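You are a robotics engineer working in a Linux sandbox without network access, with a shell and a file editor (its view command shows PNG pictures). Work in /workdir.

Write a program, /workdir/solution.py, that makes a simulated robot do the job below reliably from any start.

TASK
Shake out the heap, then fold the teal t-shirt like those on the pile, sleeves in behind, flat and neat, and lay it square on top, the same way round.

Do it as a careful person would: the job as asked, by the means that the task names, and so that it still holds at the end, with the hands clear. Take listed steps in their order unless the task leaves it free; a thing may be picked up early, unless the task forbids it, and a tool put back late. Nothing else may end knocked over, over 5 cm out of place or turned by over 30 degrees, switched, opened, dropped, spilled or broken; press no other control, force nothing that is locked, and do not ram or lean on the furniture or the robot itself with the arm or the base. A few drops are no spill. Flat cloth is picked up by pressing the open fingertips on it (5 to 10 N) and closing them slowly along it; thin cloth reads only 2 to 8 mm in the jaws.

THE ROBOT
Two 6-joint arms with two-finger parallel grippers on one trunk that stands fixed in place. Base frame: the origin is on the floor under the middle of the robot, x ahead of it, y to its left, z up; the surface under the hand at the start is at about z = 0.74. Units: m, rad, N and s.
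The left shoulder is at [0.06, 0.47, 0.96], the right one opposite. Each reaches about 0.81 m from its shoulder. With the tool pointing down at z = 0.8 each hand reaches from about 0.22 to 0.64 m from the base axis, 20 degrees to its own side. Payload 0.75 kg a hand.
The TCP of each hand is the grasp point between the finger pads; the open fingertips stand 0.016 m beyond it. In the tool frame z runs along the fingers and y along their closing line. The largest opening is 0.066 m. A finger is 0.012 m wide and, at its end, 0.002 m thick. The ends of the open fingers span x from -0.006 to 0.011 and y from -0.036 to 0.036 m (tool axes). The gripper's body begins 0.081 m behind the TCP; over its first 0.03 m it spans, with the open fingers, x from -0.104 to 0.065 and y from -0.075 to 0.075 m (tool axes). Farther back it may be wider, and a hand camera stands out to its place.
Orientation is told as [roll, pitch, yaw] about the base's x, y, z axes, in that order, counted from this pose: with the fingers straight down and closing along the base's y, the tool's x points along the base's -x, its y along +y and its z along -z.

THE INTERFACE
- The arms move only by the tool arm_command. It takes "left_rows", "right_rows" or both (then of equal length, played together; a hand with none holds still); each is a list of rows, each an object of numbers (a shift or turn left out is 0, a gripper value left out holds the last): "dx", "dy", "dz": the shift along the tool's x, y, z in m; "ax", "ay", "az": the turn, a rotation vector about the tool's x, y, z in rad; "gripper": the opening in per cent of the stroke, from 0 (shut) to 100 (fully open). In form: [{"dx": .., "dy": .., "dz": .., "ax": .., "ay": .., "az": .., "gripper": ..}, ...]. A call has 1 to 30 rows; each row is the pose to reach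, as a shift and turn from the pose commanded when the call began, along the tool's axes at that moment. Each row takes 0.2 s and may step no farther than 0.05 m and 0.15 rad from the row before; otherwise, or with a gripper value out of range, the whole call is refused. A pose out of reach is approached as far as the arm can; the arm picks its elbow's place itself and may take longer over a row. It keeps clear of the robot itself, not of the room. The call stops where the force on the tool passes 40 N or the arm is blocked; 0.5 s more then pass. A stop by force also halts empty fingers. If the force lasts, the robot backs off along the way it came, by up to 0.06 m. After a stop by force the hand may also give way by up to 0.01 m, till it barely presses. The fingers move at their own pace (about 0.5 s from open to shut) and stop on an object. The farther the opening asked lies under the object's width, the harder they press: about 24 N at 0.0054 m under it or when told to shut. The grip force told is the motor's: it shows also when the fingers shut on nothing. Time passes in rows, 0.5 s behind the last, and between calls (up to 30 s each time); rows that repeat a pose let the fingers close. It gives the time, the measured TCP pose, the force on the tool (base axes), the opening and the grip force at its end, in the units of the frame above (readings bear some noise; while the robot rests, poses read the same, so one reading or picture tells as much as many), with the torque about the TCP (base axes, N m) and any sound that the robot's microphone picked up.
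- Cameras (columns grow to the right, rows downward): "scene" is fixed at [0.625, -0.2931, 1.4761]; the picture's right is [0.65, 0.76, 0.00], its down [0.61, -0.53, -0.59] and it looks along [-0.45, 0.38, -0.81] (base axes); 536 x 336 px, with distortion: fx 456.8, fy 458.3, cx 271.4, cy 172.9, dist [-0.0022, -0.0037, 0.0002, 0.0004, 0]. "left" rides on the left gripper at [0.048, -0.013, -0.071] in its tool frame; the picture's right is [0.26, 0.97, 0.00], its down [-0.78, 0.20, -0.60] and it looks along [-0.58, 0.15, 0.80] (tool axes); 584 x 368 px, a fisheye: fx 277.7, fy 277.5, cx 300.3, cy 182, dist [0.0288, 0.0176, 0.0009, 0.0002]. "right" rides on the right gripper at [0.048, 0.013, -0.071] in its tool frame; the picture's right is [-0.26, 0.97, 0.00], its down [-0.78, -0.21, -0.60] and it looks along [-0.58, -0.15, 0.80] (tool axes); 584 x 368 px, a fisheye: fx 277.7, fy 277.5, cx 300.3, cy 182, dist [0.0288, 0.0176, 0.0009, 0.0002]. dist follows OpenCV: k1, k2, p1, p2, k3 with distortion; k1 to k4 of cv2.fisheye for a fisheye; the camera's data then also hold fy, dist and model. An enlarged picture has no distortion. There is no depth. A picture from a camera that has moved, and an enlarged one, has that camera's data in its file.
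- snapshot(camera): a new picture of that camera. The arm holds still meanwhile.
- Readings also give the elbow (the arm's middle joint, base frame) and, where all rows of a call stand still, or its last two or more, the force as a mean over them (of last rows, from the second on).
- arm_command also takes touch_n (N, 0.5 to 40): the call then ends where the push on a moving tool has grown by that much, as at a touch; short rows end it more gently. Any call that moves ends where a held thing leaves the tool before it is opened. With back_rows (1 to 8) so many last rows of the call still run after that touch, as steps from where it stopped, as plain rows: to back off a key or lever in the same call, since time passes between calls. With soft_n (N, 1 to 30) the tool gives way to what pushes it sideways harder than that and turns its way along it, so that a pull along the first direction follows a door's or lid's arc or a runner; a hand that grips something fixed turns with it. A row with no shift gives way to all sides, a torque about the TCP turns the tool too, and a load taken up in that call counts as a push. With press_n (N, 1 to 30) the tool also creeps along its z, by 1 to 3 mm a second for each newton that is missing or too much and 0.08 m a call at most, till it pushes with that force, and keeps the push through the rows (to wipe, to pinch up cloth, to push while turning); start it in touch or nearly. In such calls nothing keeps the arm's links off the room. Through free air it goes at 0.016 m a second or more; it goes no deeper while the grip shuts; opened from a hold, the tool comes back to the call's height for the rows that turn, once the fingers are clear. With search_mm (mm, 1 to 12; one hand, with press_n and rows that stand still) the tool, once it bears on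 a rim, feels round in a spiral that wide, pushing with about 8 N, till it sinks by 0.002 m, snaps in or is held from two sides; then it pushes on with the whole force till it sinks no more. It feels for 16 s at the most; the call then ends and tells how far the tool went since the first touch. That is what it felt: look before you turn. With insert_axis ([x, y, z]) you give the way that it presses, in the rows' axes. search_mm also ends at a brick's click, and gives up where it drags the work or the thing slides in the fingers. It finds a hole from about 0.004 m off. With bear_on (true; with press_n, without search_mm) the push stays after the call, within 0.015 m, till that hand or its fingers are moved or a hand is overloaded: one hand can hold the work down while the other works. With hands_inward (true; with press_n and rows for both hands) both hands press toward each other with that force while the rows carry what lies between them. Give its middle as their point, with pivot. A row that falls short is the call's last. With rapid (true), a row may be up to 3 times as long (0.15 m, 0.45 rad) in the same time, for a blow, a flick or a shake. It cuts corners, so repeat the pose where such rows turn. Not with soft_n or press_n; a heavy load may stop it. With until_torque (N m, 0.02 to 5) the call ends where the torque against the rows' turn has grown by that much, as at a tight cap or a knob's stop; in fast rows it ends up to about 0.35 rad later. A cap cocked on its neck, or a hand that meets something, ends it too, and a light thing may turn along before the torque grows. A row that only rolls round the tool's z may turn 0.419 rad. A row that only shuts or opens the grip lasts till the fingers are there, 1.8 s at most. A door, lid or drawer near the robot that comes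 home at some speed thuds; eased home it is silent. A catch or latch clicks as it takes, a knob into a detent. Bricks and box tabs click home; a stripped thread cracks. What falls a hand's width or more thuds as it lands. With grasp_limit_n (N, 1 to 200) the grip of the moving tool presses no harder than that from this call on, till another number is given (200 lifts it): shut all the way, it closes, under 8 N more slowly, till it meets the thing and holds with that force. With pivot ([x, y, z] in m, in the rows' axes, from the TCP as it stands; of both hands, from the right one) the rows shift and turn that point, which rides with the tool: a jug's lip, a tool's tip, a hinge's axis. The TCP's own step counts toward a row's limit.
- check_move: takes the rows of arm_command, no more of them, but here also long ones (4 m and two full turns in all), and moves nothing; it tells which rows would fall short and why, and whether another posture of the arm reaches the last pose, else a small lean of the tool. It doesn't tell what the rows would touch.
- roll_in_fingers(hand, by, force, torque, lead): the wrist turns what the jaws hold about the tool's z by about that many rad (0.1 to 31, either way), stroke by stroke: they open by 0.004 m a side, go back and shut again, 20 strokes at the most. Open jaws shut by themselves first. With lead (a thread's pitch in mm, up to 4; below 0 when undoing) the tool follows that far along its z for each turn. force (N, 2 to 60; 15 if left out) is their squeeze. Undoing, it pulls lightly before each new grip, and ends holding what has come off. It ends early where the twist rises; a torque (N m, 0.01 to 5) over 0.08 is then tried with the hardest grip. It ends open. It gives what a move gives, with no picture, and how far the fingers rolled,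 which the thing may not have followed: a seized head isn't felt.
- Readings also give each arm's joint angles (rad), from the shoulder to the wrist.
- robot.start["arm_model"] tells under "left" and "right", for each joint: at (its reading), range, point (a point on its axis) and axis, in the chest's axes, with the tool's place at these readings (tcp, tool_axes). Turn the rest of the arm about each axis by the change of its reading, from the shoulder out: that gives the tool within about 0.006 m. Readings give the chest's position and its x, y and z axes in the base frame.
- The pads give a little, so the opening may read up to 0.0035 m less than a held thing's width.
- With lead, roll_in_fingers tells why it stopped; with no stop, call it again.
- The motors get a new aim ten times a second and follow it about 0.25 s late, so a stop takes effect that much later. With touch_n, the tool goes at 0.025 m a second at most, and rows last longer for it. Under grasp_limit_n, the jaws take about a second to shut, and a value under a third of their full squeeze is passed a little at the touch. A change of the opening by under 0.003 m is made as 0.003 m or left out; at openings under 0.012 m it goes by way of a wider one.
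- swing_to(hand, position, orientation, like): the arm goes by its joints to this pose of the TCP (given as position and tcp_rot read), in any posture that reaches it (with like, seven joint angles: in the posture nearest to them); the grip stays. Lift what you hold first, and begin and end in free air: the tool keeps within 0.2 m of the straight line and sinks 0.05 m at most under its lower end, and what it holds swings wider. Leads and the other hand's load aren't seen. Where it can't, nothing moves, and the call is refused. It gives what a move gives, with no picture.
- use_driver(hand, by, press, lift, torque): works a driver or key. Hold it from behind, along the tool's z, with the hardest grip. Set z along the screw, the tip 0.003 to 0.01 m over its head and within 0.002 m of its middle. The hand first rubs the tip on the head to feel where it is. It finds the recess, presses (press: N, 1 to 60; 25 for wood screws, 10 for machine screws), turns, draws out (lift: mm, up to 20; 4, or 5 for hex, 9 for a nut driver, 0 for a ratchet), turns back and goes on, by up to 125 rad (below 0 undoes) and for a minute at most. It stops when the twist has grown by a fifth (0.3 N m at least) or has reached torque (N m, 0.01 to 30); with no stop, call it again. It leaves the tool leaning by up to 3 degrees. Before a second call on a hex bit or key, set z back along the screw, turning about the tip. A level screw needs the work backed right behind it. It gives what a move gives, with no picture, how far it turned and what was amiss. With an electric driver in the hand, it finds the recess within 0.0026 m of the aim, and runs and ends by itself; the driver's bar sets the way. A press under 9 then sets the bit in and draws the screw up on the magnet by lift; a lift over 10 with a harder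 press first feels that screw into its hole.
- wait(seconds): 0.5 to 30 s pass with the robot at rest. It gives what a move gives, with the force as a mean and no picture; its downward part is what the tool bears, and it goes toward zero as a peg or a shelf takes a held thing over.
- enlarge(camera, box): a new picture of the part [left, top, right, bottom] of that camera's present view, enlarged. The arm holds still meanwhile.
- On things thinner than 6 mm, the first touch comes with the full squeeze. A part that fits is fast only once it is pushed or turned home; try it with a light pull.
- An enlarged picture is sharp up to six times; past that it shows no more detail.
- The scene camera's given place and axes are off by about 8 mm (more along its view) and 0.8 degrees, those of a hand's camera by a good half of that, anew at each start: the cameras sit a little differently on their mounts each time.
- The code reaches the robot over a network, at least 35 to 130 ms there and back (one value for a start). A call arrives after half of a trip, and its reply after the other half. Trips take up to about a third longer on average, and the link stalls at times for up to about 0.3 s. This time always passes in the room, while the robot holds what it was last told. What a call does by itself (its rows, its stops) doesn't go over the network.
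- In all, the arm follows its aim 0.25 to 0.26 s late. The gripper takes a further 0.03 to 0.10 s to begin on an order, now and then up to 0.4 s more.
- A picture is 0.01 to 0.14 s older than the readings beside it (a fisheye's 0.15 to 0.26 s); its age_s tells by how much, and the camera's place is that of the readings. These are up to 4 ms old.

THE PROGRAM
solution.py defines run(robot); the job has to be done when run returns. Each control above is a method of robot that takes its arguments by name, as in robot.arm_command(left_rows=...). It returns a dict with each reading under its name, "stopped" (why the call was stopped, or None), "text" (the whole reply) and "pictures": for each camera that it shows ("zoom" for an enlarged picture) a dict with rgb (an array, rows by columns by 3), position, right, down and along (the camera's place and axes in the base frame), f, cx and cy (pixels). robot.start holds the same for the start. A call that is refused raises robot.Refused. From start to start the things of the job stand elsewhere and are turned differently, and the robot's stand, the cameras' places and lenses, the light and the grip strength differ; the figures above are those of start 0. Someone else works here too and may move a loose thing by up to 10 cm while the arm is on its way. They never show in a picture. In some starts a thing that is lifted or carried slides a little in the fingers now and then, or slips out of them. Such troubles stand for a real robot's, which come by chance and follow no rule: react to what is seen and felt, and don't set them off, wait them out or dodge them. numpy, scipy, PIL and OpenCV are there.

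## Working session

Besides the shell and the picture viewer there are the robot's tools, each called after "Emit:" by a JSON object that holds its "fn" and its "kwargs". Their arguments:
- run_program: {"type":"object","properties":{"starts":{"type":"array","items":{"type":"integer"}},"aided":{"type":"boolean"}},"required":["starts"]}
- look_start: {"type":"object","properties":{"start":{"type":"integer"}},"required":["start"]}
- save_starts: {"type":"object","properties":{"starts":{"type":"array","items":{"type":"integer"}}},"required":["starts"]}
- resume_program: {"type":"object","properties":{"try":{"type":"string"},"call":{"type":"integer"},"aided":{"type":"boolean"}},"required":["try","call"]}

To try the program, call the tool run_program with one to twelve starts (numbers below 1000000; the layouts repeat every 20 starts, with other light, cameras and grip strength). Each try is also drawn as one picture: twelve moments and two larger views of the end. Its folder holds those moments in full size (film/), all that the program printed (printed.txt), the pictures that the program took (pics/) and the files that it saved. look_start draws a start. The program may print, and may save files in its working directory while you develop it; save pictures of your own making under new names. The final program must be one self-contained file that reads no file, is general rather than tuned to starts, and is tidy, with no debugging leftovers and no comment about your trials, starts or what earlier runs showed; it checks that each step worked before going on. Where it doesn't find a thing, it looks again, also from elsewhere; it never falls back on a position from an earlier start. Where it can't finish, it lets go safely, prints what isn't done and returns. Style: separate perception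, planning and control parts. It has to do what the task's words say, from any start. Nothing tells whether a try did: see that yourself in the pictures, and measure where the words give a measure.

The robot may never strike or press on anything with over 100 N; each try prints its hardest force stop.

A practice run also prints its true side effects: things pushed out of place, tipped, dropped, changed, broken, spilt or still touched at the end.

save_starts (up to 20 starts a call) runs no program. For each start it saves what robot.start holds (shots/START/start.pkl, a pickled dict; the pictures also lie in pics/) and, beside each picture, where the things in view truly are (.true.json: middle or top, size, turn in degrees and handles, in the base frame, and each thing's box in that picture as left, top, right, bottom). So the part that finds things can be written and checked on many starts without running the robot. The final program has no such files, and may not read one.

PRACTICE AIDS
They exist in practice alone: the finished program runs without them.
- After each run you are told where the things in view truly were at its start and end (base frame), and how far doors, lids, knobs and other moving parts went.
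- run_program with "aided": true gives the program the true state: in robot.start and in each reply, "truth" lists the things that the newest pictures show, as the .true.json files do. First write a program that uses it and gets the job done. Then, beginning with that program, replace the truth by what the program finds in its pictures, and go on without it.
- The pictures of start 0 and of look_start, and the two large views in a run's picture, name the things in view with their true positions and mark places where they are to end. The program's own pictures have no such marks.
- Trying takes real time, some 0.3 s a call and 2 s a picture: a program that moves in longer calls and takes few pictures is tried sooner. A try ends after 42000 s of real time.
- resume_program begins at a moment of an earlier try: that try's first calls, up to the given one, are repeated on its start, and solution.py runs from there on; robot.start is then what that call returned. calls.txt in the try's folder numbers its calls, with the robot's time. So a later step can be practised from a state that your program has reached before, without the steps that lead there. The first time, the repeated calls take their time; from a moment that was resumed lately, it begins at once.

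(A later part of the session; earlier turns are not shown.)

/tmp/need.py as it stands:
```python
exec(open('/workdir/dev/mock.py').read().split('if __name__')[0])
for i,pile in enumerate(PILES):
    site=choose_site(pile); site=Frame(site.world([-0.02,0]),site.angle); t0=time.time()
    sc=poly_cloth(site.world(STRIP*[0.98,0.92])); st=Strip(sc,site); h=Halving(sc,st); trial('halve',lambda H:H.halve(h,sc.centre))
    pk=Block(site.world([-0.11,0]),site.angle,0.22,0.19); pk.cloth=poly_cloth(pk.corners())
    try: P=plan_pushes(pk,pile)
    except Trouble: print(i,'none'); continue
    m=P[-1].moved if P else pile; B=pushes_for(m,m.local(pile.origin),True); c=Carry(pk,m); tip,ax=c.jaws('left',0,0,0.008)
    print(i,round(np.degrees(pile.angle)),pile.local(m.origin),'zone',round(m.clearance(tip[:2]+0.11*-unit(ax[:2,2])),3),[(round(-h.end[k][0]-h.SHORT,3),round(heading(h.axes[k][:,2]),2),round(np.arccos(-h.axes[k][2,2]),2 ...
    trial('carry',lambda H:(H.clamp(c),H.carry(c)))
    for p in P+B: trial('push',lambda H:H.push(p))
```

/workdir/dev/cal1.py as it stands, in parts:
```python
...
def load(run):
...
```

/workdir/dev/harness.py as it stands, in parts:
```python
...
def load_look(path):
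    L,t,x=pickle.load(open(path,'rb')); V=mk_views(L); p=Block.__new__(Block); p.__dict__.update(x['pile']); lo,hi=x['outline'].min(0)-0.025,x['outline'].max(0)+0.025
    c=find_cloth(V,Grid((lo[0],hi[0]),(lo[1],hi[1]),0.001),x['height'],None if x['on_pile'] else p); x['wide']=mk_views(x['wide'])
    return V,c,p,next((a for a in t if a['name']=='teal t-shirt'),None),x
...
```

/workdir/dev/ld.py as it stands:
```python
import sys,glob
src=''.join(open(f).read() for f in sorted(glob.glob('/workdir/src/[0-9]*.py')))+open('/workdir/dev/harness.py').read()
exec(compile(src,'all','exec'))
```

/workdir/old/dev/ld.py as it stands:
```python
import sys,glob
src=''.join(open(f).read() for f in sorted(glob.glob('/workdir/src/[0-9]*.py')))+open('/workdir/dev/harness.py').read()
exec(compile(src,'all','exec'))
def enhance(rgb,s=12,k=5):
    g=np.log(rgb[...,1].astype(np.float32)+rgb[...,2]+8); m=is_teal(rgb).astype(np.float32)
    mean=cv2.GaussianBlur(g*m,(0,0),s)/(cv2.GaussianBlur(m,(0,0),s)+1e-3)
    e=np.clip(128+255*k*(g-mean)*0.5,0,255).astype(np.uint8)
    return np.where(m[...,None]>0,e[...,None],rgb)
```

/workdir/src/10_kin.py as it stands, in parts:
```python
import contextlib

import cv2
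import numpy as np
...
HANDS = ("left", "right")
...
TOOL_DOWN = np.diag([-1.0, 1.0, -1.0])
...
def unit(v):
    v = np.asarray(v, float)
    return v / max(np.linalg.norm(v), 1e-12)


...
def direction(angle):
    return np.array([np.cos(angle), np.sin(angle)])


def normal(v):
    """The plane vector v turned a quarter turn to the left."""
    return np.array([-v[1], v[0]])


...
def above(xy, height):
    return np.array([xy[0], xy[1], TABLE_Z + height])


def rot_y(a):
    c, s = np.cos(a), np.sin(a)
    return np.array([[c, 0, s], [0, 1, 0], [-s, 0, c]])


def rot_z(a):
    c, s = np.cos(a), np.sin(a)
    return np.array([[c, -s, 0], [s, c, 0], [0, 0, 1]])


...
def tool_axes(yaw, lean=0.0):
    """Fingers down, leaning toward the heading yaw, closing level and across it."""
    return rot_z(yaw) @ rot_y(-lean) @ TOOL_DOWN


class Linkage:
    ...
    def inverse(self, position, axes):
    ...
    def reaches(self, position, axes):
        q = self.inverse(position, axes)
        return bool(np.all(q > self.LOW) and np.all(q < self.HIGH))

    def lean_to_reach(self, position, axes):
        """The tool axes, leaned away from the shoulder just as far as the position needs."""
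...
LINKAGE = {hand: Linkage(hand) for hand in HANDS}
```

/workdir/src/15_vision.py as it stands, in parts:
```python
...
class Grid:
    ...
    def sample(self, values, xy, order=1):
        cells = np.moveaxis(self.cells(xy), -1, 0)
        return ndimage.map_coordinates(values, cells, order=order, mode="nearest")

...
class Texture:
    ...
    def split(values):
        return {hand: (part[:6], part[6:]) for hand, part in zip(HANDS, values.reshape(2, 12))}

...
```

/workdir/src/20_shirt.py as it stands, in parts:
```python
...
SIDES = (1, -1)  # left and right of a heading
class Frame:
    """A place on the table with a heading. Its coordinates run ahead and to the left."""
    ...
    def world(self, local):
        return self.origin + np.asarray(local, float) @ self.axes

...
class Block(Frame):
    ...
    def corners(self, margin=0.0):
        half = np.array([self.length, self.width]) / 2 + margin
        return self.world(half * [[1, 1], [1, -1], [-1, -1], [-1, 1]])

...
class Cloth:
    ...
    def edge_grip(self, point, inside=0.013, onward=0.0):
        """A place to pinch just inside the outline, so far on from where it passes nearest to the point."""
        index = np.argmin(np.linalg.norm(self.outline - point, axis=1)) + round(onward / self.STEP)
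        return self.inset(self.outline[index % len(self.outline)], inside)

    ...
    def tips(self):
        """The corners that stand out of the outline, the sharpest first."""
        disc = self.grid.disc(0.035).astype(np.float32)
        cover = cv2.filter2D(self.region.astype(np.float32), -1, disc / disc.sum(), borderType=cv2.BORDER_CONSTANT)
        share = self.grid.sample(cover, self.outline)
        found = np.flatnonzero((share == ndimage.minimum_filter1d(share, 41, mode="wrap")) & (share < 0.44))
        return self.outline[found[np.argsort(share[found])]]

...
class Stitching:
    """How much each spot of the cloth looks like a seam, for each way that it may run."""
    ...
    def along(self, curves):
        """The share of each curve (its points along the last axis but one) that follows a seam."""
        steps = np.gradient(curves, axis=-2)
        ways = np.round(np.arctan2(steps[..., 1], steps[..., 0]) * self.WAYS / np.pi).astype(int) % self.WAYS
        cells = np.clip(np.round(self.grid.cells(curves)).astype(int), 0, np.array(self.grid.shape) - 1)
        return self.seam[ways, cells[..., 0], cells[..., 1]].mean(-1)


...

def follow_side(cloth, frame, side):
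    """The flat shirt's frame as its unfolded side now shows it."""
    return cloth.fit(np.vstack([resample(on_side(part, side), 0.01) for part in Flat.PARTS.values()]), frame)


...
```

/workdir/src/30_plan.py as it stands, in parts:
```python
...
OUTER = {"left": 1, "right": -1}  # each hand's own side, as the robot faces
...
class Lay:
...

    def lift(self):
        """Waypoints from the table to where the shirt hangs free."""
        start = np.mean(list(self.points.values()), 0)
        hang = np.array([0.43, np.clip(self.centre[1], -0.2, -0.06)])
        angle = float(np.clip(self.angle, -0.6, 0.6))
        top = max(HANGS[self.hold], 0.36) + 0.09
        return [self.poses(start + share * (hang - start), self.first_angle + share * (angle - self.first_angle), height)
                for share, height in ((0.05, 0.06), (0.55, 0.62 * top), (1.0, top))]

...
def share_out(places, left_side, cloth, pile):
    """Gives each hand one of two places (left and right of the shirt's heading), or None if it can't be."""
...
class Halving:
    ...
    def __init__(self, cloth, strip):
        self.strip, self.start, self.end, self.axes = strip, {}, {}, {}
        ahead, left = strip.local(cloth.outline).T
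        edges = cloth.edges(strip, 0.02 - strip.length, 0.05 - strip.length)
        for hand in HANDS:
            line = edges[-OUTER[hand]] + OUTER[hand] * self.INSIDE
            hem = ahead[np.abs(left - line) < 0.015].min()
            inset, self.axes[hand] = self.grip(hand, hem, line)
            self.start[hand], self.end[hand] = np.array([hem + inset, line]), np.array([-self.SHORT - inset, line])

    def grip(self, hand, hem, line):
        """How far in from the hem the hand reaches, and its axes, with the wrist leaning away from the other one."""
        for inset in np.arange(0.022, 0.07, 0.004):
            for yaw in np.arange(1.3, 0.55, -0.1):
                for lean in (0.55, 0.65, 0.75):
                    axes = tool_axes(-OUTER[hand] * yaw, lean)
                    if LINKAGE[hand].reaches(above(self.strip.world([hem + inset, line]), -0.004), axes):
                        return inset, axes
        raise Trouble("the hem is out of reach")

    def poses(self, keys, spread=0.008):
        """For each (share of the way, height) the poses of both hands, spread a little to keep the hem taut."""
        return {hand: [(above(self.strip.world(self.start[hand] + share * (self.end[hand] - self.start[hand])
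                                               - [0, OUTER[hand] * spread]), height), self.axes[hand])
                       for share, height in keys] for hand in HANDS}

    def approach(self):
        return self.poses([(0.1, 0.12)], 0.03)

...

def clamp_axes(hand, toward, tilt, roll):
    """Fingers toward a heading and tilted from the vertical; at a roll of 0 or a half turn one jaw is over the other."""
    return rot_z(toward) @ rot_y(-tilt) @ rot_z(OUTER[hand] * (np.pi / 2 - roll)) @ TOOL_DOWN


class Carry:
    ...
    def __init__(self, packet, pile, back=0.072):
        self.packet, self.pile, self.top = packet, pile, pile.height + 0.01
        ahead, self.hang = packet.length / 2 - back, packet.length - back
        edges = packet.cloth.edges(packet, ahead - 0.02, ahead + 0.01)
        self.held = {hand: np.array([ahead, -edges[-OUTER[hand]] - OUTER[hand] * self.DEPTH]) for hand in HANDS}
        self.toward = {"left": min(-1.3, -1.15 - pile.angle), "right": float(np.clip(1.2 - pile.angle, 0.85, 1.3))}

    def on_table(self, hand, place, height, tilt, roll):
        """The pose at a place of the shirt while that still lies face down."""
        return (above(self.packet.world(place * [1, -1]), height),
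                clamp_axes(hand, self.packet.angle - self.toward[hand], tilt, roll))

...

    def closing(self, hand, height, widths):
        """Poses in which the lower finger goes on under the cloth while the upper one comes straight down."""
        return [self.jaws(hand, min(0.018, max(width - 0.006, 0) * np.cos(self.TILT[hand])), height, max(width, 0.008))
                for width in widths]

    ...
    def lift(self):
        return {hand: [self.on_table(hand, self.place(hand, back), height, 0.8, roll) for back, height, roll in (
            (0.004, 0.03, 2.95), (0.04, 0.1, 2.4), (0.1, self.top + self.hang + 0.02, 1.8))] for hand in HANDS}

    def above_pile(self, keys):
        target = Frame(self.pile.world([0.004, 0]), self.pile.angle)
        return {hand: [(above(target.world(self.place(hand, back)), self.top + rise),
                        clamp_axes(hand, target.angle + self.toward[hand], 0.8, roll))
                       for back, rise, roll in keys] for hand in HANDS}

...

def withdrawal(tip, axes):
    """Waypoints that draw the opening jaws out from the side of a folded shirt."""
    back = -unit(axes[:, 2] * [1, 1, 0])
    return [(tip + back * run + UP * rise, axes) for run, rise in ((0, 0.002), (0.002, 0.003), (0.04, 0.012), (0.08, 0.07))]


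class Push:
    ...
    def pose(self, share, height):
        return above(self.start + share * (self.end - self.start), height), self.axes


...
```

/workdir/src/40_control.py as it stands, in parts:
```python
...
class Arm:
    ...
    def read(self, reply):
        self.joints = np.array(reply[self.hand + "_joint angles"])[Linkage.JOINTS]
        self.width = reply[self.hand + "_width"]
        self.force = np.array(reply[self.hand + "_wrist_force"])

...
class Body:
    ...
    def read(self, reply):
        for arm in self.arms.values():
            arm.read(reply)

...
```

```bash
cd /workdir && python3 - <<'EOF'
p='src/30_plan.py'; s=open(p).read()
s=s.replace("self.strip, self.start, self.end, self.axes = strip, {}, {}, {}","self.strip, self.start, self.end, self.slants = strip, {}, {}, {}")
s=s.replace("inset, self.axes[hand] = self.grip","inset, self.slants[hand] = self.grip")
s=s.replace('''and its axes, with the wrist leaning away from the other one."""''','''and at what yaw and lean, leaning away from the other one."""''')
s=s.replace("return inset, axes\n","return inset, np.array([-OUTER[hand] * yaw, lean])\n")
i=s.index('    def poses(self, keys, spread=0.008)'); j=s.index('    def approach(self):\n        return self.poses([(0.1')
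s=s[:i]+'''    def pose(self, hand, share, height, spread):
        place = self.start[hand] + share * (self.end[hand] - self.start[hand]) - [0, OUTER[hand] * spread]
        slant = self.slants[hand] + min(share, 1) * ([-1.7 * OUTER[hand], 0.55] - self.slants[hand])
        return above(self.strip.world(place), height), tool_axes(*slant)

    def poses(self, keys, spread=0.008):
        """For each (share of the way, height) the poses of both hands, spread a little to keep the hem taut."""
        return {hand: [self.pose(hand, *key, spread) for key in keys] for hand in HANDS}

'''+s[j:]
i=s.index('    def on_table(self'); j=s.index('    def closing(self')
s=s[:i]+'''        self.entry = {hand: self.way_in(hand) for hand in HANDS}

    def way_in(self, hand):
        """The heading in which the jaws take the face-down shirt: like the one they end in, as far as the wrist turns."""
        tip = above(self.packet.world(self.held[hand] * [1, -1]), 0.0)
        for entry in self.packet.angle - self.toward[hand] + OUTER[hand] * np.arange(0, 1, 0.05):
            if -2.7 < OUTER[hand] * LINKAGE[hand].sense * -LINKAGE[hand].inverse(
                    tip, clamp_axes(hand, entry, self.TILT[hand], np.pi))[5] * OUTER[hand] < 0:
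                break
        return entry

    def jaws(self, hand, short, height, opening):
        """The pose with the lower fingertip so far short of where it is to hold, and so high."""
        entry, tilt = self.entry[hand], self.TILT[hand]
        middle = self.packet.world(self.held[hand] * [1, -1]) + direction(entry) * (opening / 2 * np.cos(tilt) - short)
        return above(middle, height + opening / 2 * np.sin(tilt)), clamp_axes(hand, entry, tilt, np.pi)

'''+s[j:]
s=s.replace("0.85, 1.3))}\n\n        self.entry","0.85, 1.3))}\n        self.entry")
i=s.index('    def lift(self):\n        return {hand: [self.on_table'); j=s.index('    def above_pile')
s=s[:i]+'''    def lift(self):
        keys = (0.004, 0.03, 2.95), (0.04, 0.1, 2.4), (0.1, self.top + self.hang + 0.02, 1.8)
        return {hand: [(above(self.packet.world(self.place(hand, back) * [1, -1]), height),
                        clamp_axes(hand, self.entry[hand], self.TILT[hand] + 0.7 * height, roll))
                       for back, height, roll in keys] for hand in HANDS}

'''+s[j:]
s=s.replace('''            if -2.7 < OUTER[hand] * LINKAGE[hand].sense * -LINKAGE[hand].inverse(
                    tip, clamp_axes(hand, entry, self.TILT[hand], np.pi))[5] * OUTER[hand] < 0:
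''','''            if -2.7 < LINKAGE[hand].inverse(tip, clamp_axes(hand, entry, self.TILT[hand], np.pi))[5] < 0:
''')
open(p,'w').write(s)
EOF
sed -i "s/,\[(round(-h.end.*$/,[round(float(wrap(c.entry[k])),2) for k in HANDS],[round(float(wrap(c.entry[k]-pk.angle+c.toward[k])),2) for k in HANDS])/" /tmp/need.py; python3 /tmp/need.py > /tmp/o.txt; grep -c BAD /tmp/o.txt; head -24 /tmp/o.txt
```

```text
47
0 15 [-0.    -0.075] zone 0.043 [-1.45, 1.43] [0.1, -0.95]
   BAD 2 carry right reach [ 0.379 -0.134  0.829] [0.57 0.36 2.12 1.46 0.55 3.02] 0.0
   BAD 1 carry right jump [ 0.386 -0.133  0.845] [-0.01 -0.03 -0.03 -0.07  0.02 -6.09]
1 8 [-0.    -0.045] zone 0.062 [-1.5, 1.37] [0.1, -0.95]
   BAD 1 carry right reach [ 0.391 -0.145  0.845] [ 0.54  0.32  2.13  1.44  0.54 -3.09] 0.0
   BAD 1 carry right jump [ 0.391 -0.145  0.845] [-0.01 -0.03 -0.03 -0.08  0.02 -6.08]
2 -17 [ 0.   -0.03] zone 0.083 [-1.34, 0.99] [0.4, -0.95]
   BAD 18 carry right reach [ 0.321 -0.142  0.806] [0.85 0.27 2.38 2.72 0.22 1.87] 0.0
   BAD 1 carry right jump [ 0.387 -0.11   0.863] [-0.02 -0.03 -0.02 -0.21 -0.02 -5.96]
3 25 [-0.07  0.  ] zone 0.061 [-1.3, 1.6] [0.0, -0.95]
   BAD 2 carry right reach [ 0.386 -0.151  0.828] [0.48 0.4  2.04 1.25 0.7  3.03] 0.0
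   BAD 1 carry right jump [ 0.393 -0.149  0.844] [-0.01 -0.02 -0.03 -0.05  0.03 -6.11]
4 19 [-0.   -0.09] zone 0.072 [-1.44, 1.54] [0.0, -0.95]
   BAD 2 carry right reach [ 0.383 -0.141  0.828] [0.52 0.39 2.07 1.32 0.65 3.04] 0.0
   BAD 1 carry right jump [ 0.39  -0.14   0.845] [-0.01 -0.02 -0.03 -0.06  0.03 -6.1 ]
5 -4 [ 0.   -0.06] zone 0.06 [-1.34, 1.02] [0.4, -0.95]
   BAD 16 carry right reach [ 0.325 -0.14   0.785] [0.83 0.35 2.37 2.73 0.31 1.82] 0.0
   BAD 1 carry right jump [ 0.388 -0.11   0.863] [-0.02 -0.03 -0.02 -0.2  -0.01 -5.98]
6 -3 [ 0.    -0.065] zone 0.062 [-1.29, 1.04] [0.45, -0.95]
   BAD 14 carry right reach [ 0.325 -0.135  0.785] [0.83 0.36 2.35 2.69 0.3  1.85] 0.0
   BAD 1 carry left reach [0.326 0.027 0.745] [ 0.96  0.63  1.88  1.21  0.18 -3.06] 0.0
   BAD 1 carry right jump [ 0.388 -0.105  0.863] [-0.02 -0.03 -0.02 -0.2  -0.01 -5.98]
7 -11 [0. 0.] zone 0.099 [-1.46, 1.07] [0.2, -0.95]
   BAD 1 carry right reach [ 0.388 -0.134  0.846] [0.68 0.27 2.22 1.99 0.29 3.02] 0.0
```

```bash
cd /workdir && cat > /tmp/q.py <<'EOF'
exec(open('/workdir/dev/ld.py').read())
for h,p in (('left',(0.33,-0.01)),('right',(0.35,-0.14))):
  for tilt in (0.55,0.7):
    for e in np.arange(1.0,2.3,0.25):
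        print(h,tilt,e,[LINKAGE[h].inverse(above(p,0),clamp_axes(h,-OUTER[h]*e,tilt,r))[3:].round(2).tolist() for r in (np.pi,np.pi/2,0)])
EOF
python3 /tmp/q.py
```

```text
left 0.55 1.0 [[-0.22, 0.18, -1.29], [-0.22, 0.18, 0.28], [-0.22, 0.18, 1.85]]
left 0.55 1.25 [[0.59, 0.23, -2.35], [0.59, 0.23, -0.78], [0.59, 0.23, 0.79]]
left 0.55 1.5 [[0.81, 0.39, -2.82], [0.81, 0.39, -1.25], [0.81, 0.39, 0.32]]
left 0.55 1.75 [[0.81, 0.57, -3.06], [0.81, 0.57, -1.49], [0.81, 0.57, 0.08]]
left 0.55 2.0 [[0.75, 0.77, 3.06], [0.75, 0.77, -1.65], [0.75, 0.77, -0.08]]
left 0.55 2.25 [[0.67, 0.97, 2.92], [0.67, 0.97, -1.79], [0.67, 0.97, -0.22]]
left 0.7 1.0 [[-2.61, 0.1, 1.1], [-2.61, 0.1, 2.67], [-2.61, 0.1, -2.04]]
left 0.7 1.25 [[1.93, 0.18, 2.58], [1.93, 0.18, -2.14], [1.93, 0.18, -0.57]]
left 0.7 1.5 [[1.45, 0.36, 2.8], [1.45, 0.36, -1.91], [1.45, 0.36, -0.34]]
left 0.7 1.75 [[1.19, 0.57, 2.83], [1.19, 0.57, -1.88], [1.19, 0.57, -0.31]]
left 0.7 2.0 [[1.0, 0.79, 2.81], [1.0, 0.79, -1.91], [1.0, 0.79, -0.34]]
left 0.7 2.25 [[0.85, 1.01, 2.76], [0.85, 1.01, -1.95], [0.85, 1.01, -0.38]]
right 0.55 1.0 [[2.27, 0.14, 2.26], [2.27, 0.14, -2.45], [2.27, 0.14, -0.88]]
right 0.55 1.25 [[1.61, 0.27, 2.64], [1.61, 0.27, -2.08], [1.61, 0.27, -0.51]]
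right 0.55 1.5 [[1.27, 0.42, 2.7], [1.27, 0.42, -2.01], [1.27, 0.42, -0.44]]
right 0.55 1.75 [[1.04, 0.58, 2.68], [1.04, 0.58, -2.03], [1.04, 0.58, -0.46]]
right 0.55 2.0 [[0.86, 0.74, 2.62], [0.86, 0.74, -2.09], [0.86, 0.74, -0.52]]
right 0.55 2.25 [[0.72, 0.91, 2.54], [0.72, 0.91, -2.17], [0.72, 0.91, -0.6]]
right 0.7 1.0 [[2.75, 0.38, 1.77], [2.75, 0.38, -2.95], [2.75, 0.38, -1.38]]
right 0.7 1.25 [[2.15, 0.43, 2.06], [2.15, 0.43, -2.65], [2.15, 0.43, -1.08]]
right 0.7 1.5 [[1.66, 0.53, 2.27], [1.66, 0.53, -2.44], [1.66, 0.53, -0.87]]
right 0.7 1.75 [[1.3, 0.67, 2.38], [1.3, 0.67, -2.33], [1.3, 0.67, -0.76]]
right 0.7 2.0 [[1.05, 0.83, 2.41], [1.05, 0.83, -2.3], [1.05, 0.83, -0.73]]
right 0.7 2.25 [[0.85, 1.01, 2.4], [0.85, 1.01, -2.31], [0.85, 1.01, -0.74]]
```

```bash
cd /workdir && python3 - <<'EOF'
p='src/30_plan.py'; s=open(p).read()
i=s.index('def clamp_axes'); j=s.index('def withdrawal')
s=s[:i]+'''def clamp_axes(hand, toward, tilt, roll=0.0):
    """Fingers toward a heading, tilted from the vertical, one jaw over the other, and then rolled about themselves."""
    return rot_z(toward) @ rot_y(-tilt) @ rot_z(OUTER[hand] * (np.pi / 2 + roll)) @ TOOL_DOWN


class Carry:
    """Both hands clamp the shoulders with the hem on them, let the fold hang and lay the shirt face up on the pile.

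    Places on the shirt are told as it is to lie in the end: ahead of its middle and to the left.
    """

    OPENING, DEPTH = 0.055, 0.035
    TILT = {"left": 0.58, "right": 0.7}
    TOWARD = {"left": -1.6, "right": 1.5}  # the headings of the fingers at the pile

    def __init__(self, packet, pile, back=0.072):
        self.packet, self.pile, self.top = packet, pile, pile.height + 0.01
        ahead, self.hang = packet.length / 2 - back, packet.length - back
        edges = packet.cloth.edges(packet, ahead - 0.02, ahead + 0.01)
        self.held = {hand: np.array([ahead, -edges[-OUTER[hand]] - OUTER[hand] * self.DEPTH]) for hand in HANDS}
        self.entry = {hand: packet.angle + OUTER[hand] * np.clip(OUTER[hand] * (pile.angle - toward), 1.25, 1.75)
                      for hand, toward in self.TOWARD.items()}

    def jaws(self, hand, short, height, opening):
        """The pose with the lower fingertip so far short of where it is to hold, and so high."""
        entry, tilt = self.entry[hand], self.TILT[hand]
        middle = self.packet.world(self.held[hand] * [1, -1]) + direction(entry) * (opening / 2 * np.cos(tilt) - short)
        return above(middle, height + opening / 2 * np.sin(tilt)), clamp_axes(hand, entry, tilt)

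    def closing(self, hand, height, widths):
        """Poses in which the lower finger goes on under the cloth while the upper one comes straight down."""
        return [self.jaws(hand, min(0.018, max(width - 0.006, 0) * np.cos(self.TILT[hand])), height, max(width, 0.008))
                for width in widths]

    def place(self, hand, back):
        return self.held[hand] + [-back, 0.003 * OUTER[hand]]

    def lift(self):
        keys = (0.004, 0.03, 0.1), (0.04, 0.1, 0.5), (0.1, self.top + self.hang + 0.02, 1.3)
        return {hand: [(above(self.packet.world(self.place(hand, back) * [1, -1]), height),
                        clamp_axes(hand, self.entry[hand], self.TILT[hand] + 0.5 * height, roll))
                       for back, height, roll in keys] for hand in HANDS}

    def above_pile(self, keys):
        target = Frame(self.pile.world([0.004, 0]), self.pile.angle)
        return {hand: [(above(target.world(self.place(hand, back)), self.top + rise), clamp_axes(hand, toward, 0.8, roll))
                       for back, rise, roll in keys] for hand, toward in self.TOWARD.items()}

    def across(self):
        return self.above_pile([(self.hang - 0.025, self.hang + 0.02, 1.5)])

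    def descent(self):
        return self.above_pile([(self.hang - 0.025, self.hang - 0.02, 1.5), (0.075, 0.1, 1.7), (0.03, 0.058, 2.0),
                                (0.004, 0.034, 2.3), (0.0, 0.02, 2.5)])

    def in_reach(self):
        """Whether the right hand can go all the way with its wrist still bent."""
        linkage = LINKAGE["right"]
        poses = [(tip, linkage.lean_to_reach(tip, axes)) for tip, axes in self.descent()["right"][::2]]
        return all(linkage.reaches(*pose) and linkage.inverse(*pose)[4] > 0.25 for pose in poses)


'''+s[j:]
open(p,'w').write(s)
EOF
sed -i "s/,\[round(float(wrap(c.entry\[k\])),2).*$/,[LINKAGE[k].inverse(q[0],LINKAGE[k].lean_to_reach(*q))[3:].round(2).tolist() for k in HANDS for q in c.descent()[k][-1:]])/" /tmp/need.py; python3 /tmp/need.py > /tmp/o.txt; grep -c BAD /tmp/o.txt; head -40 /tmp/o.txt; python3 -c "
import pickle; d=pickle.load(open('/workdir/shots/0/start.pkl','rb')); m=d['arm_model']['right']; print([j['range'] for j in m['joints']] if 'joints' in m else m)"
```

```text
1
0 15 [-0.    -0.075] zone 0.067 [[1.03, 0.99, 1.8], [1.11, 0.27, 2.66]]
1 8 [-0.    -0.045] zone 0.096 [[1.0, 1.02, 1.9], [1.14, 0.28, 2.61]]
2 -17 [ 0.   -0.03] zone 0.068 [[0.95, 1.08, 1.98], [0.96, 0.34, 2.81]]
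3 25 [-0.07  0.  ] zone 0.079 [[1.09, 0.94, 1.73], [0.93, 0.34, 2.85]]
4 19 [-0.   -0.09] zone 0.1 [[1.03, 0.99, 1.89], [1.19, 0.27, 2.55]]
5 -4 [ 0.   -0.06] zone 0.044 [[0.97, 1.06, 1.96], [1.0, 0.34, 2.75]]
6 -3 [ 0.    -0.065] zone 0.042 [[0.97, 1.06, 1.93], [1.14, 0.27, 2.62]]
7 -11 [-0.    -0.065] zone 0.032 [[1.08, 0.94, 1.88], [0.77, 0.65, 2.95]]
8 -14 [-0.    -0.015] zone 0.077 [[0.97, 1.06, 1.86], [0.94, 0.31, 2.85]]
9 5 [ 0.   -0.09] zone 0.014 [[1.13, 0.9, 1.82], [0.78, 0.66, 2.93]]
10 31 [-0.09  -0.015] zone 0.053 [[1.12, 0.92, 1.64], [0.95, 0.29, 2.85]]
11 13 [-0.    -0.075] zone 0.065 [[1.03, 0.99, 1.81], [0.98, 0.32, 2.78]]
12 -4 [-0.   -0.05] zone 0.047 [[0.98, 1.04, 1.87], [0.96, 0.33, 2.82]]
13 -15 [-0.    -0.015] zone 0.077 [[0.97, 1.05, 1.83], [0.96, 0.29, 2.85]]
14 8 [ 0.    -0.015] zone 0.093 [[1.03, 1.0, 1.76], [0.9, 0.34, 2.89]]
15 -16 [ 0.   -0.02] zone 0.094 [[0.95, 1.08, 1.97], [0.94, 0.35, 2.82]]
16 -22 [-0.03  0.  ] zone 0.087 [[0.97, 1.05, 1.77], [0.93, 0.26, 2.91]]
   BAD 1 carry right reach [0.413 0.218 0.84 ] [1.03 1.17 0.66 0.71 0.35 3.01] 0.0
17 -9 [ 0.   -0.07] zone 0.024 [[0.96, 1.07, 1.95], [1.05, 0.3, 2.71]]
18 25 [-0.085 -0.015] zone 0.044 [[1.09, 0.94, 1.65], [1.04, 0.25, 2.76]]
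19 0 [ 0.    -0.095] zone 0.048 [[0.97, 1.05, 1.97], [1.07, 0.31, 2.67]]
{'at': [0.73269, 0.2234, 0.0, 1.43326, 0.00017, 1.50796, 0.72728], 'range': [[-3.05433, 3.05433], [-1.81514, 1.22173], [0.0, 0.0], [0.03491, 3.10669], [-3.05433, 3.05433], [-1.8326, 2.19911], [-3.05433, 3.05433]], 'point': [[0.06, -0.47, -0.0481], [0.06, -0.47, 0.0], [0.06, -0.47, 0.0], [0.1526, -0.3867, 0.2793], [0.3007, -0.2534, 0.2622], [0.3748, -0.1868, 0.2536], [0.373, -0.1884, 0.1489]], 'axis': [[0.0, 0.0, 1.0], [-0.6689, 0.7434, 0.0], [0.0, 0.0, 0.0], [-0.6689, 0.7434, 0.0], [0.7406, 0.6664, -0.0858], [-0.6689, 0.7434, 0.0002], [-0.0173, -0.0153, -0.9997]], 'slides': [False, False, False, False, False, False, False], 'tcp': [0.3714, -0.1898, 0.0539], 'tool_axes': [[-0.9999, -0.0044, 0.0166], [-0.0047, 0.9999, -0.0152], [-0.0165, -0.0153, -0.9997]]}
```

```bash
cd /workdir && python3 - <<'EOF'
p='src/30_plan.py'; s=open(p).read()
i=s.index('    def above_pile'); j=s.index('def withdrawal')
s=s[:i]+'''    def above_pile(self, hand, back, rise, roll):
        """The pose so far short of its place on the pile and over it, rolled as far as the wrist allows."""
        linkage = LINKAGE[hand]
        tip = above(self.pile.world(self.place(hand, back - 0.004)), self.top + rise)
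        axes = linkage.lean_to_reach(tip, clamp_axes(hand, self.TOWARD[hand], 0.8, 1.0))
        return tip, axes @ rot_z(-OUTER[hand] * min(roll - 1.0, 2.8 - linkage.inverse(tip, axes)[5]))

    def across(self):
        return {hand: [self.above_pile(hand, self.hang - 0.025, self.hang + 0.02, 1.5)] for hand in HANDS}

    def descent(self):
        keys = (self.hang - 0.025, self.hang - 0.02, 1.5), (0.075, 0.1, 1.7), (0.03, 0.058, 2.0), (0.004, 0.034, 2.4)
        return {hand: [self.above_pile(hand, *key) for key in (*keys, (0.0, 0.02, 2.9))] for hand in HANDS}

    def in_reach(self):
        """Whether the right hand can go all the way with its wrist still bent."""
        linkage, last = LINKAGE["right"], self.above_pile("right", 0.0, 0.02, 1.0)
        return linkage.reaches(*last) and linkage.inverse(*last)[4] > 0.3


'''+s[j:]
open(p,'w').write(s)
EOF
python3 /tmp/need.py > /tmp/o.txt; grep -c BAD /tmp/o.txt; head -40 /tmp/o.txt
```

```text
0
0 15 [-0.   -0.08] zone 0.067 [[1.04, 0.98, 2.21], [0.96, 0.34, 2.8]]
1 8 [-0.   -0.05] zone 0.094 [[1.0, 1.01, 2.31], [0.98, 0.35, 2.8]]
2 -17 [ 0.   -0.03] zone 0.068 [[0.95, 1.08, 2.38], [0.96, 0.34, 2.8]]
3 25 [-0.07  0.  ] zone 0.079 [[1.09, 0.94, 2.13], [0.93, 0.34, 2.8]]
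4 19 [-0.06  -0.015] zone 0.061 [[1.07, 0.96, 2.05], [0.9, 0.31, 2.8]]
5 -4 [ 0.   -0.06] zone 0.044 [[0.97, 1.06, 2.36], [1.0, 0.34, 2.8]]
6 -3 [ 0.   -0.07] zone 0.039 [[0.97, 1.05, 2.34], [0.96, 0.36, 2.8]]
7 -11 [0. 0.] zone 0.097 [[0.99, 1.03, 2.23], [0.78, 0.42, 2.8]]
8 -14 [-0.    -0.015] zone 0.077 [[0.97, 1.06, 2.26], [0.94, 0.31, 2.8]]
9 5 [-0.    -0.015] zone 0.084 [[1.03, 0.99, 2.12], [0.73, 0.45, 2.8]]
10 31 [-0.1  0. ] zone 0.043 [[1.13, 0.92, 1.99], [0.85, 0.33, 2.8]]
11 13 [-0.    -0.075] zone 0.065 [[1.03, 0.99, 2.21], [0.98, 0.32, 2.8]]
12 -4 [-0.   -0.05] zone 0.047 [[0.98, 1.04, 2.27], [0.96, 0.33, 2.8]]
13 -15 [ 0.   -0.02] zone 0.072 [[0.98, 1.05, 2.24], [0.81, 0.38, 2.8]]
14 8 [ 0.    -0.015] zone 0.093 [[1.03, 1.0, 2.16], [0.9, 0.34, 2.8]]
15 -16 [ 0.   -0.02] zone 0.094 [[0.95, 1.08, 2.37], [0.94, 0.35, 2.8]]
16 -22 [-0.    -0.015] zone 0.072 [[0.98, 1.04, 2.25], [0.71, 0.47, 2.8]]
17 -9 [ 0.    -0.075] zone 0.019 [[0.96, 1.06, 2.35], [0.9, 0.39, 2.8]]
18 25 [-0.085 -0.02 ] zone 0.043 [[1.09, 0.94, 2.06], [0.9, 0.32, 2.8]]
19 0 [ 0.    -0.095] zone 0.048 [[0.97, 1.05, 2.37], [1.07, 0.31, 2.8]]
```

```bash
cd /workdir && cat dev/sheet.py; for s in 14 17 18 21; do echo == $s; grep -h '# \(LAY\|HANG\|TROUBLE\|span\|STROKE\|OUT\)' runs/036_start$s/log.txt | cut -c1-60 | awk '{printf "%s %s %s| ", $2,$3,($2=="TROUBLE"?$5$6$7$8$9:"")}'; echo; done
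```

```text
# usage: sheet.py scale cols pattern... : one tile for each look, re-running perception
exec(open('/workdir/dev/ld.py').read())
def tile(f,sc,box=None,annot=True):
    V,c,p,t,x=load_look(f); cen=(x['outline'].min(0)+x['outline'].max(0))/2; h=box or 0.27
    g=Grid(cen[0]+np.array([-h,h]),cen[1]+np.array([-h,h]),0.001/sc); v=max(V,key=lambda v:v.plan(g,x['height'])[1].sum())
    fine=Grid(cen[0]+np.array([-h,h]),cen[1]+np.array([-h,h]),min(0.001,0.001/sc)); col,d=v.plan(fine,x['height']); col=col*(d>0)[...,None]
    L=np.log(col[...,1:].sum(-1,dtype=np.float32)+8); m=is_teal(col).astype(np.float32); mean=cv2.GaussianBlur(L*m,(0,0),14)/(cv2.GaussianBlur(m,(0,0),14)+1e-3)
    e=np.clip(150+255*1.6*(L-mean),0,255); col=np.where(m[...,None]>0,(e[...,None]*[0.6,1,1]),col).astype(np.uint8); col=cv2.resize(col,g.shape[::-1],interpolation=cv2.INTER_AREA)
    pts=[] if not t else [(q,k) for q,k in zip(t['own_corners']+[t['neck']],[(0,255,0),(0,255,0),(255,0,255),(255,0,255),(0,255,255)])]; txt=f.split('start')[1].split('/')[0]+':'+f[-7:-4]; lines=[]
    if annot and x['height']<0.005 and c:
        s=Shirt(V,c); txt+=f" y{s.yoke.score:.1f} {'F'*int(s.lies_flat)}{'H'*int(s.shows_hem)}{'U'*int(s.face_up)}{'S'*int(s.is_smooth())} a{c.area:.3f}"
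        if s.shows_yoke: pts+=[(q,(0,0,255)) for q in s.yoke.shoulders]
        if s.shows_hem: pts+=[(q,(0,0,255)) for q in s.flat.hem]
    return draw(col,g,pts,lines,txt)
def sheet(I,cols,name='/workdir/m.png'):
    h=max(i.shape[0] for i in I); w=max(i.shape[1] for i in I); R=-(-len(I)//cols); out=np.zeros((R*h,cols*w,3),np.uint8)
    for k,i in enumerate(I): out[k//cols*h:k//cols*h+i.shape[0],k%cols*w:k%cols*w+i.shape[1]]=i
    cv2.imwrite(name,out); print(len(I),out.shape)
if __name__=='__main__':
    sc=float(sys.argv[1]); cols=int(sys.argv[2]); box=float(os.environ.get('BOX',0.27))
    sheet([tile(f,sc,box) for p in sys.argv[3:] for f in sorted(glob.glob(p))],cols,os.environ.get('OUT','/workdir/m.png'))
== 14
HANG [[0.467, | HANG [[0.35, | HANG [[0.34, | HANG [[0.385, | HANG [[0.474, | LAY ends | span 0.395 | HANG [[0.297, | HANG [[0.324, | LAY ends | span 0.497 | HANG [[0.294, | HANG [[0.337, | LAY ends | span 0.531 | OUT OF | 
== 17
HANG [[0.51, | HANG [[0.455, | LAY ends | span 0.499 | LAY shoulders | span 0.25 | LAY shoulders | span 0.244 | LAY hem | span 0.279 | STROKE ('right', | STROKE ('left', | STROKE ('right', | LAY hem | span 0.271 | STROKE ('right', | STROKE ('left', | STROKE ('right', | LAY hem | span 0.268 | STROKE ('right', | STROKE ('left', | STROKE ('right', | LAY shoulders | span 0.269 | OUT OF | 
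== 18
HANG [[0.463, | HANG [[0.417, | LAY ends | span 0.514 | HANG [[0.571, | HANG [[0.445, | LAY ends | span 0.482 | HANG [[0.339, | HANG [[0.537, | LAY ends | span 0.505 | HANG [[0.363, | HANG [[0.418, | LAY ends | span 0.502 | HANG [[0.342, | OUT OF | 
== 21
HANG [[0.519, | HANG [[0.474, | LAY ends | span 0.442 | HANG [[0.26, | HANG [[0.388, | LAY ends | span 0.486 | HANG [[0.352, | HANG [[0.455, | LAY ends | span 0.513 | LAY shoulders | TROUBLE <run_path>.Trouble: armwasstoppedonits| HANG [[0.259, | OUT OF | 
```

```bash
cd /workdir && cat > dev/after.py <<'EOF'
# usage: after.py 'LAY ends' runs... : the looks that follow such a step, and what came next
import sys,re,glob
def after(step,runs):
    out=[]
    for d in runs:
        L=[l[4:].split() for l in open(d+'/log.txt') if l.startswith('  # ')]
        for i,l in enumerate(L):
            if ' '.join(l).startswith(step):
                k=next((k for k in range(i+1,len(L)) if L[k][0]=='LOOK'),None)
                if k is None or any(x[0]=='TROUBLE' for x in L[i:k]): continue
                nxt=next((' '.join(x[:2]) if x[0]=='LAY' else x[0] for x in L[k:] if x[0] in('LAY','HANG','STROKE')),'-')
                span=next((x[1] for x in L[i:k] if x[0]=='span'),'')
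                out.append((f'{d}/views_{int(L[k][1]):03d}.pkl',nxt,span))
    return out
if __name__=='__main__':
    for x in after(sys.argv[1],sorted(d for p in sys.argv[2:] for d in glob.glob(p))): print(*x)
EOF
python3 dev/after.py 'LAY ends' 'runs/03[456]_start*' > /tmp/ends.txt; cut -d' ' -f2 /tmp/ends.txt | sort | uniq -c; BOX=0.29 python3 dev/sheet.py 0.62 4 $(grep -v 'LAY' /tmp/ends.txt | cut -d' ' -f1)
```

```text
      1 -
     16 HANG
     37 LAY
17 (1800, 1440, 3)
```

View /workdir/m.png

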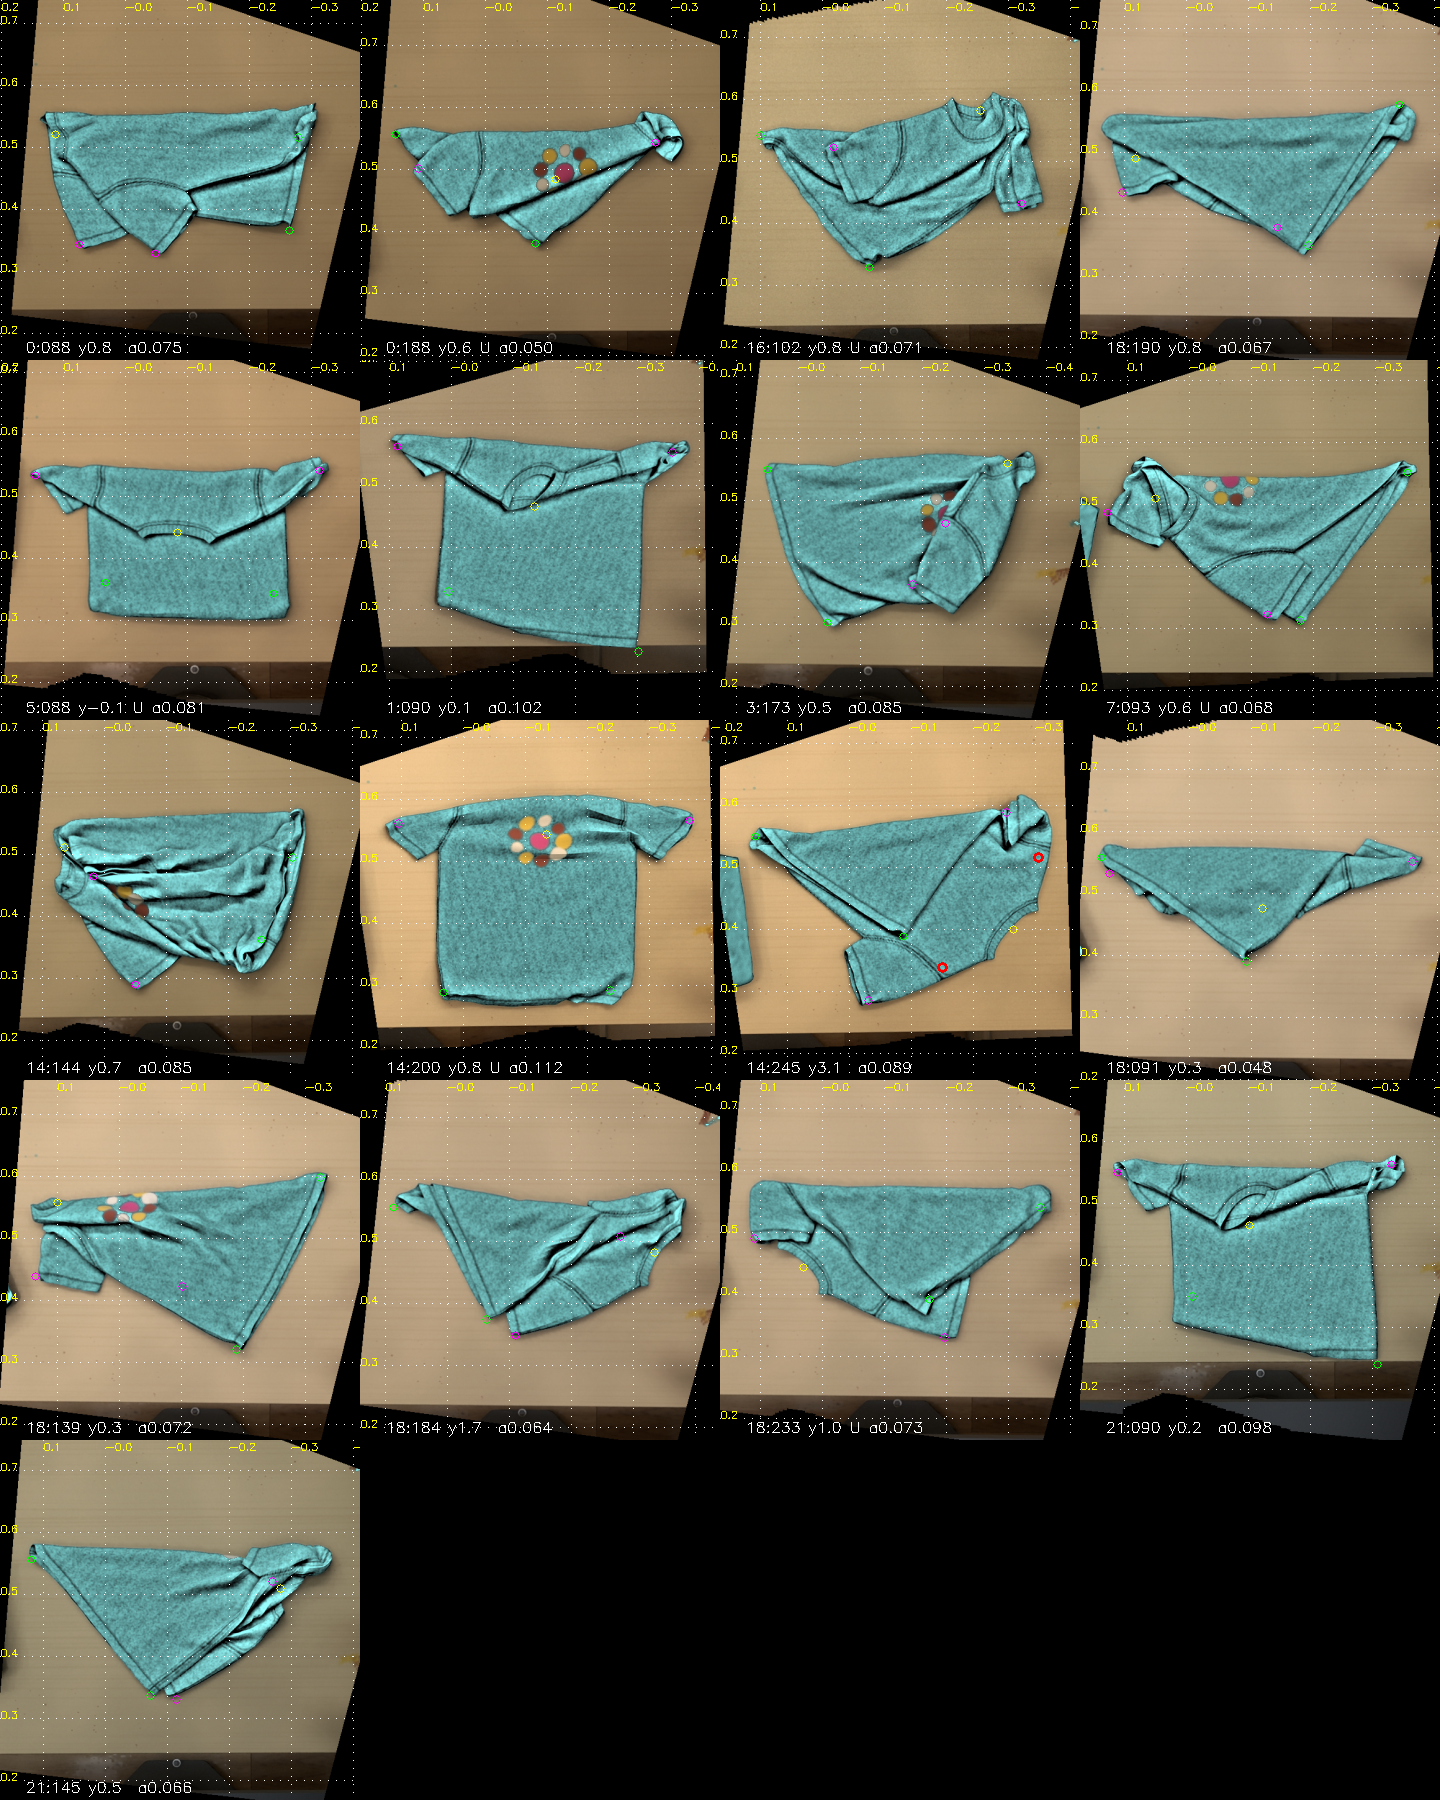

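```bash
cd /workdir && python3 - <<'EOF'
p='src/20_shirt.py'; s=open(p).read()
s=s.replace('''def follow_side(''','''def find_hem(cloth, stitching):
    """The two corners with a straight, stitched edge of the hem's length between them, or None."""
    def likeness(corners):
        line, across = np.linspace(*corners, 50)[5:-5], normal(unit(corners[1] - corners[0]))
        straight = np.mean(np.abs(cloth.grid.sample(cloth.depth, line)) < 0.015)
        stitched = max(stitching.along(line + shift * across) for shift in np.arange(-0.018, 0.019, 0.004))
        return straight + stitched - ((np.linalg.norm(corners[1] - corners[0]) - 0.29) / 0.06) ** 2

    best = max(itertools.combinations(cloth.tips(), 2), key=likeness, default=None)
    find_hem.score = best and likeness(best)
    return [cloth.edge_grip(corner, 0.016) for corner in best] if best and likeness(best) > 0.7 else None


def follow_side(''')
open(p,'w').write(s)
p='src/10_kin.py'; s=open(p).read()
s=s.replace("import contextlib\n","import contextlib\nimport itertools\n"); open(p,'w').write(s)
EOF
cat > /tmp/h.py <<'EOF'
exec(open('/workdir/dev/ld.py').read())
for l in open('/tmp/ends.txt'):
    f,nxt=l.split()[:2]; V,c,p,t,x=load_look('/workdir/'+f); h=find_hem(c,Stitching(V,c)); T=np.array(t['own_corners'])[:2,:2]
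    e=h and min(np.linalg.norm(np.array(h)-T,axis=1).max(),np.linalg.norm(np.array(h)[::-1]-T,axis=1).max())
    r=h and [bool(share_out(h,k,c,p)) for k in SIDES]
    if nxt!='LAY' or h: print(f[5:-4],nxt,find_hem.score and round(find_hem.score,2),e and round(e,3),r)
EOF
python3 /tmp/h.py | sort -k2,2 -k3,3n
```

```text
036_start14/views_245 - 0.08 None None
035_start1/views_090 HANG 0.41 None None
036_start18/views_233 HANG 0.5 None None
034_start0/views_188 HANG 0.59 None None
036_start21/views_090 HANG 0.59 None None
034_start0/views_088 HANG 0.61 None None
036_start18/views_184 HANG 0.67 None None
035_start3/views_173 HANG 0.69 None None
036_start14/views_144 HANG 0.69 None None
034_start16/views_102 HANG 1.03 0.021 [True, False]
034_start5/views_088 HANG 1.22 0.034 [True, False]
034_start18/views_190 HANG 1.51 0.02 [True, False]
036_start21/views_145 HANG 1.56 0.021 [True, False]
036_start14/views_200 HANG 1.62 0.016 [True, False]
035_start7/views_093 HANG 1.7 0.016 [False, True]
036_start18/views_091 HANG 1.7 0.022 [True, False]
036_start18/views_139 HANG 1.86 0.022 [False, True]
034_start2/views_088 LAY 0.8 0.173 [False, False]
035_start5/views_196 LAY 0.84 0.075 [False, True]
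036_start19/views_092 LAY 0.86 0.167 [True, False]
035_start7/views_156 LAY 0.9 0.396 [True, False]
035_start2/views_089 LAY 0.96 0.402 [True, False]
034_start9/views_186 LAY 0.98 0.176 [False, True]
```

```bash
cd /workdir && sed -i 's/- 0.29) \/ 0.06) \*\* 2/- 0.3) \/ 0.08) ** 2/; s/likeness(best) > 0.7 else/likeness(best) > 0.3 else/; s/np.abs(cloth.grid.sample(cloth.depth, line)) < 0.015)/np.abs(cloth.grid.sample(cloth.depth, line)) < 0.02)/' src/20_shirt.py && sed -i "s/if nxt!='LAY' or h: print/if nxt!='LAY': print/; s/,r)$/,r,h and np.round(h,2).tolist())/" /tmp/h.py && python3 /tmp/h.py | sort -k2,2 -k3,3n
```

```text
036_start14/views_245 - 0.31 0.308 [True, False] [[0.3, -0.03], [0.44, -0.29]]
036_start18/views_233 HANG 0.57 0.055 [True, False] [[0.34, -0.2], [0.55, -0.35]]
034_start0/views_188 HANG 0.64 0.02 [True, False] [[0.55, 0.12], [0.39, -0.09]]
036_start18/views_184 HANG 0.73 0.051 [True, False] [[0.56, 0.06], [0.37, -0.11]]
034_start0/views_088 HANG 0.77 0.327 [False, True] [[0.39, -0.26], [0.35, 0.06]]
036_start14/views_144 HANG 0.81 0.06 [False, False] [[0.55, -0.31], [0.33, -0.24]]
036_start21/views_090 HANG 0.89 0.033 [False, True] [[0.26, -0.29], [0.32, 0.01]]
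035_start3/views_173 HANG 0.91 0.015 [True, False] [[0.54, 0.03], [0.31, -0.06]]
035_start1/views_090 HANG 1.07 0.03 [False, True] [[0.26, -0.28], [0.32, 0.01]]
034_start5/views_088 HANG 1.3 0.034 [True, False] [[0.33, 0.04], [0.32, -0.25]]
034_start16/views_102 HANG 1.33 0.021 [True, False] [[0.54, 0.08], [0.35, -0.08]]
036_start14/views_200 HANG 1.6 0.016 [True, False] [[0.3, 0.02], [0.29, -0.23]]
036_start21/views_145 HANG 1.61 0.021 [True, False] [[0.56, 0.11], [0.35, -0.08]]
036_start18/views_091 HANG 1.74 0.022 [True, False] [[0.56, 0.12], [0.41, -0.09]]
035_start7/views_093 HANG 1.76 0.016 [False, True] [[0.55, -0.34], [0.33, -0.18]]
034_start18/views_190 HANG 1.86 0.02 [True, False] [[0.35, -0.19], [0.56, -0.34]]
036_start18/views_139 HANG 1.9 0.022 [False, True] [[0.59, -0.32], [0.34, -0.19]]
```

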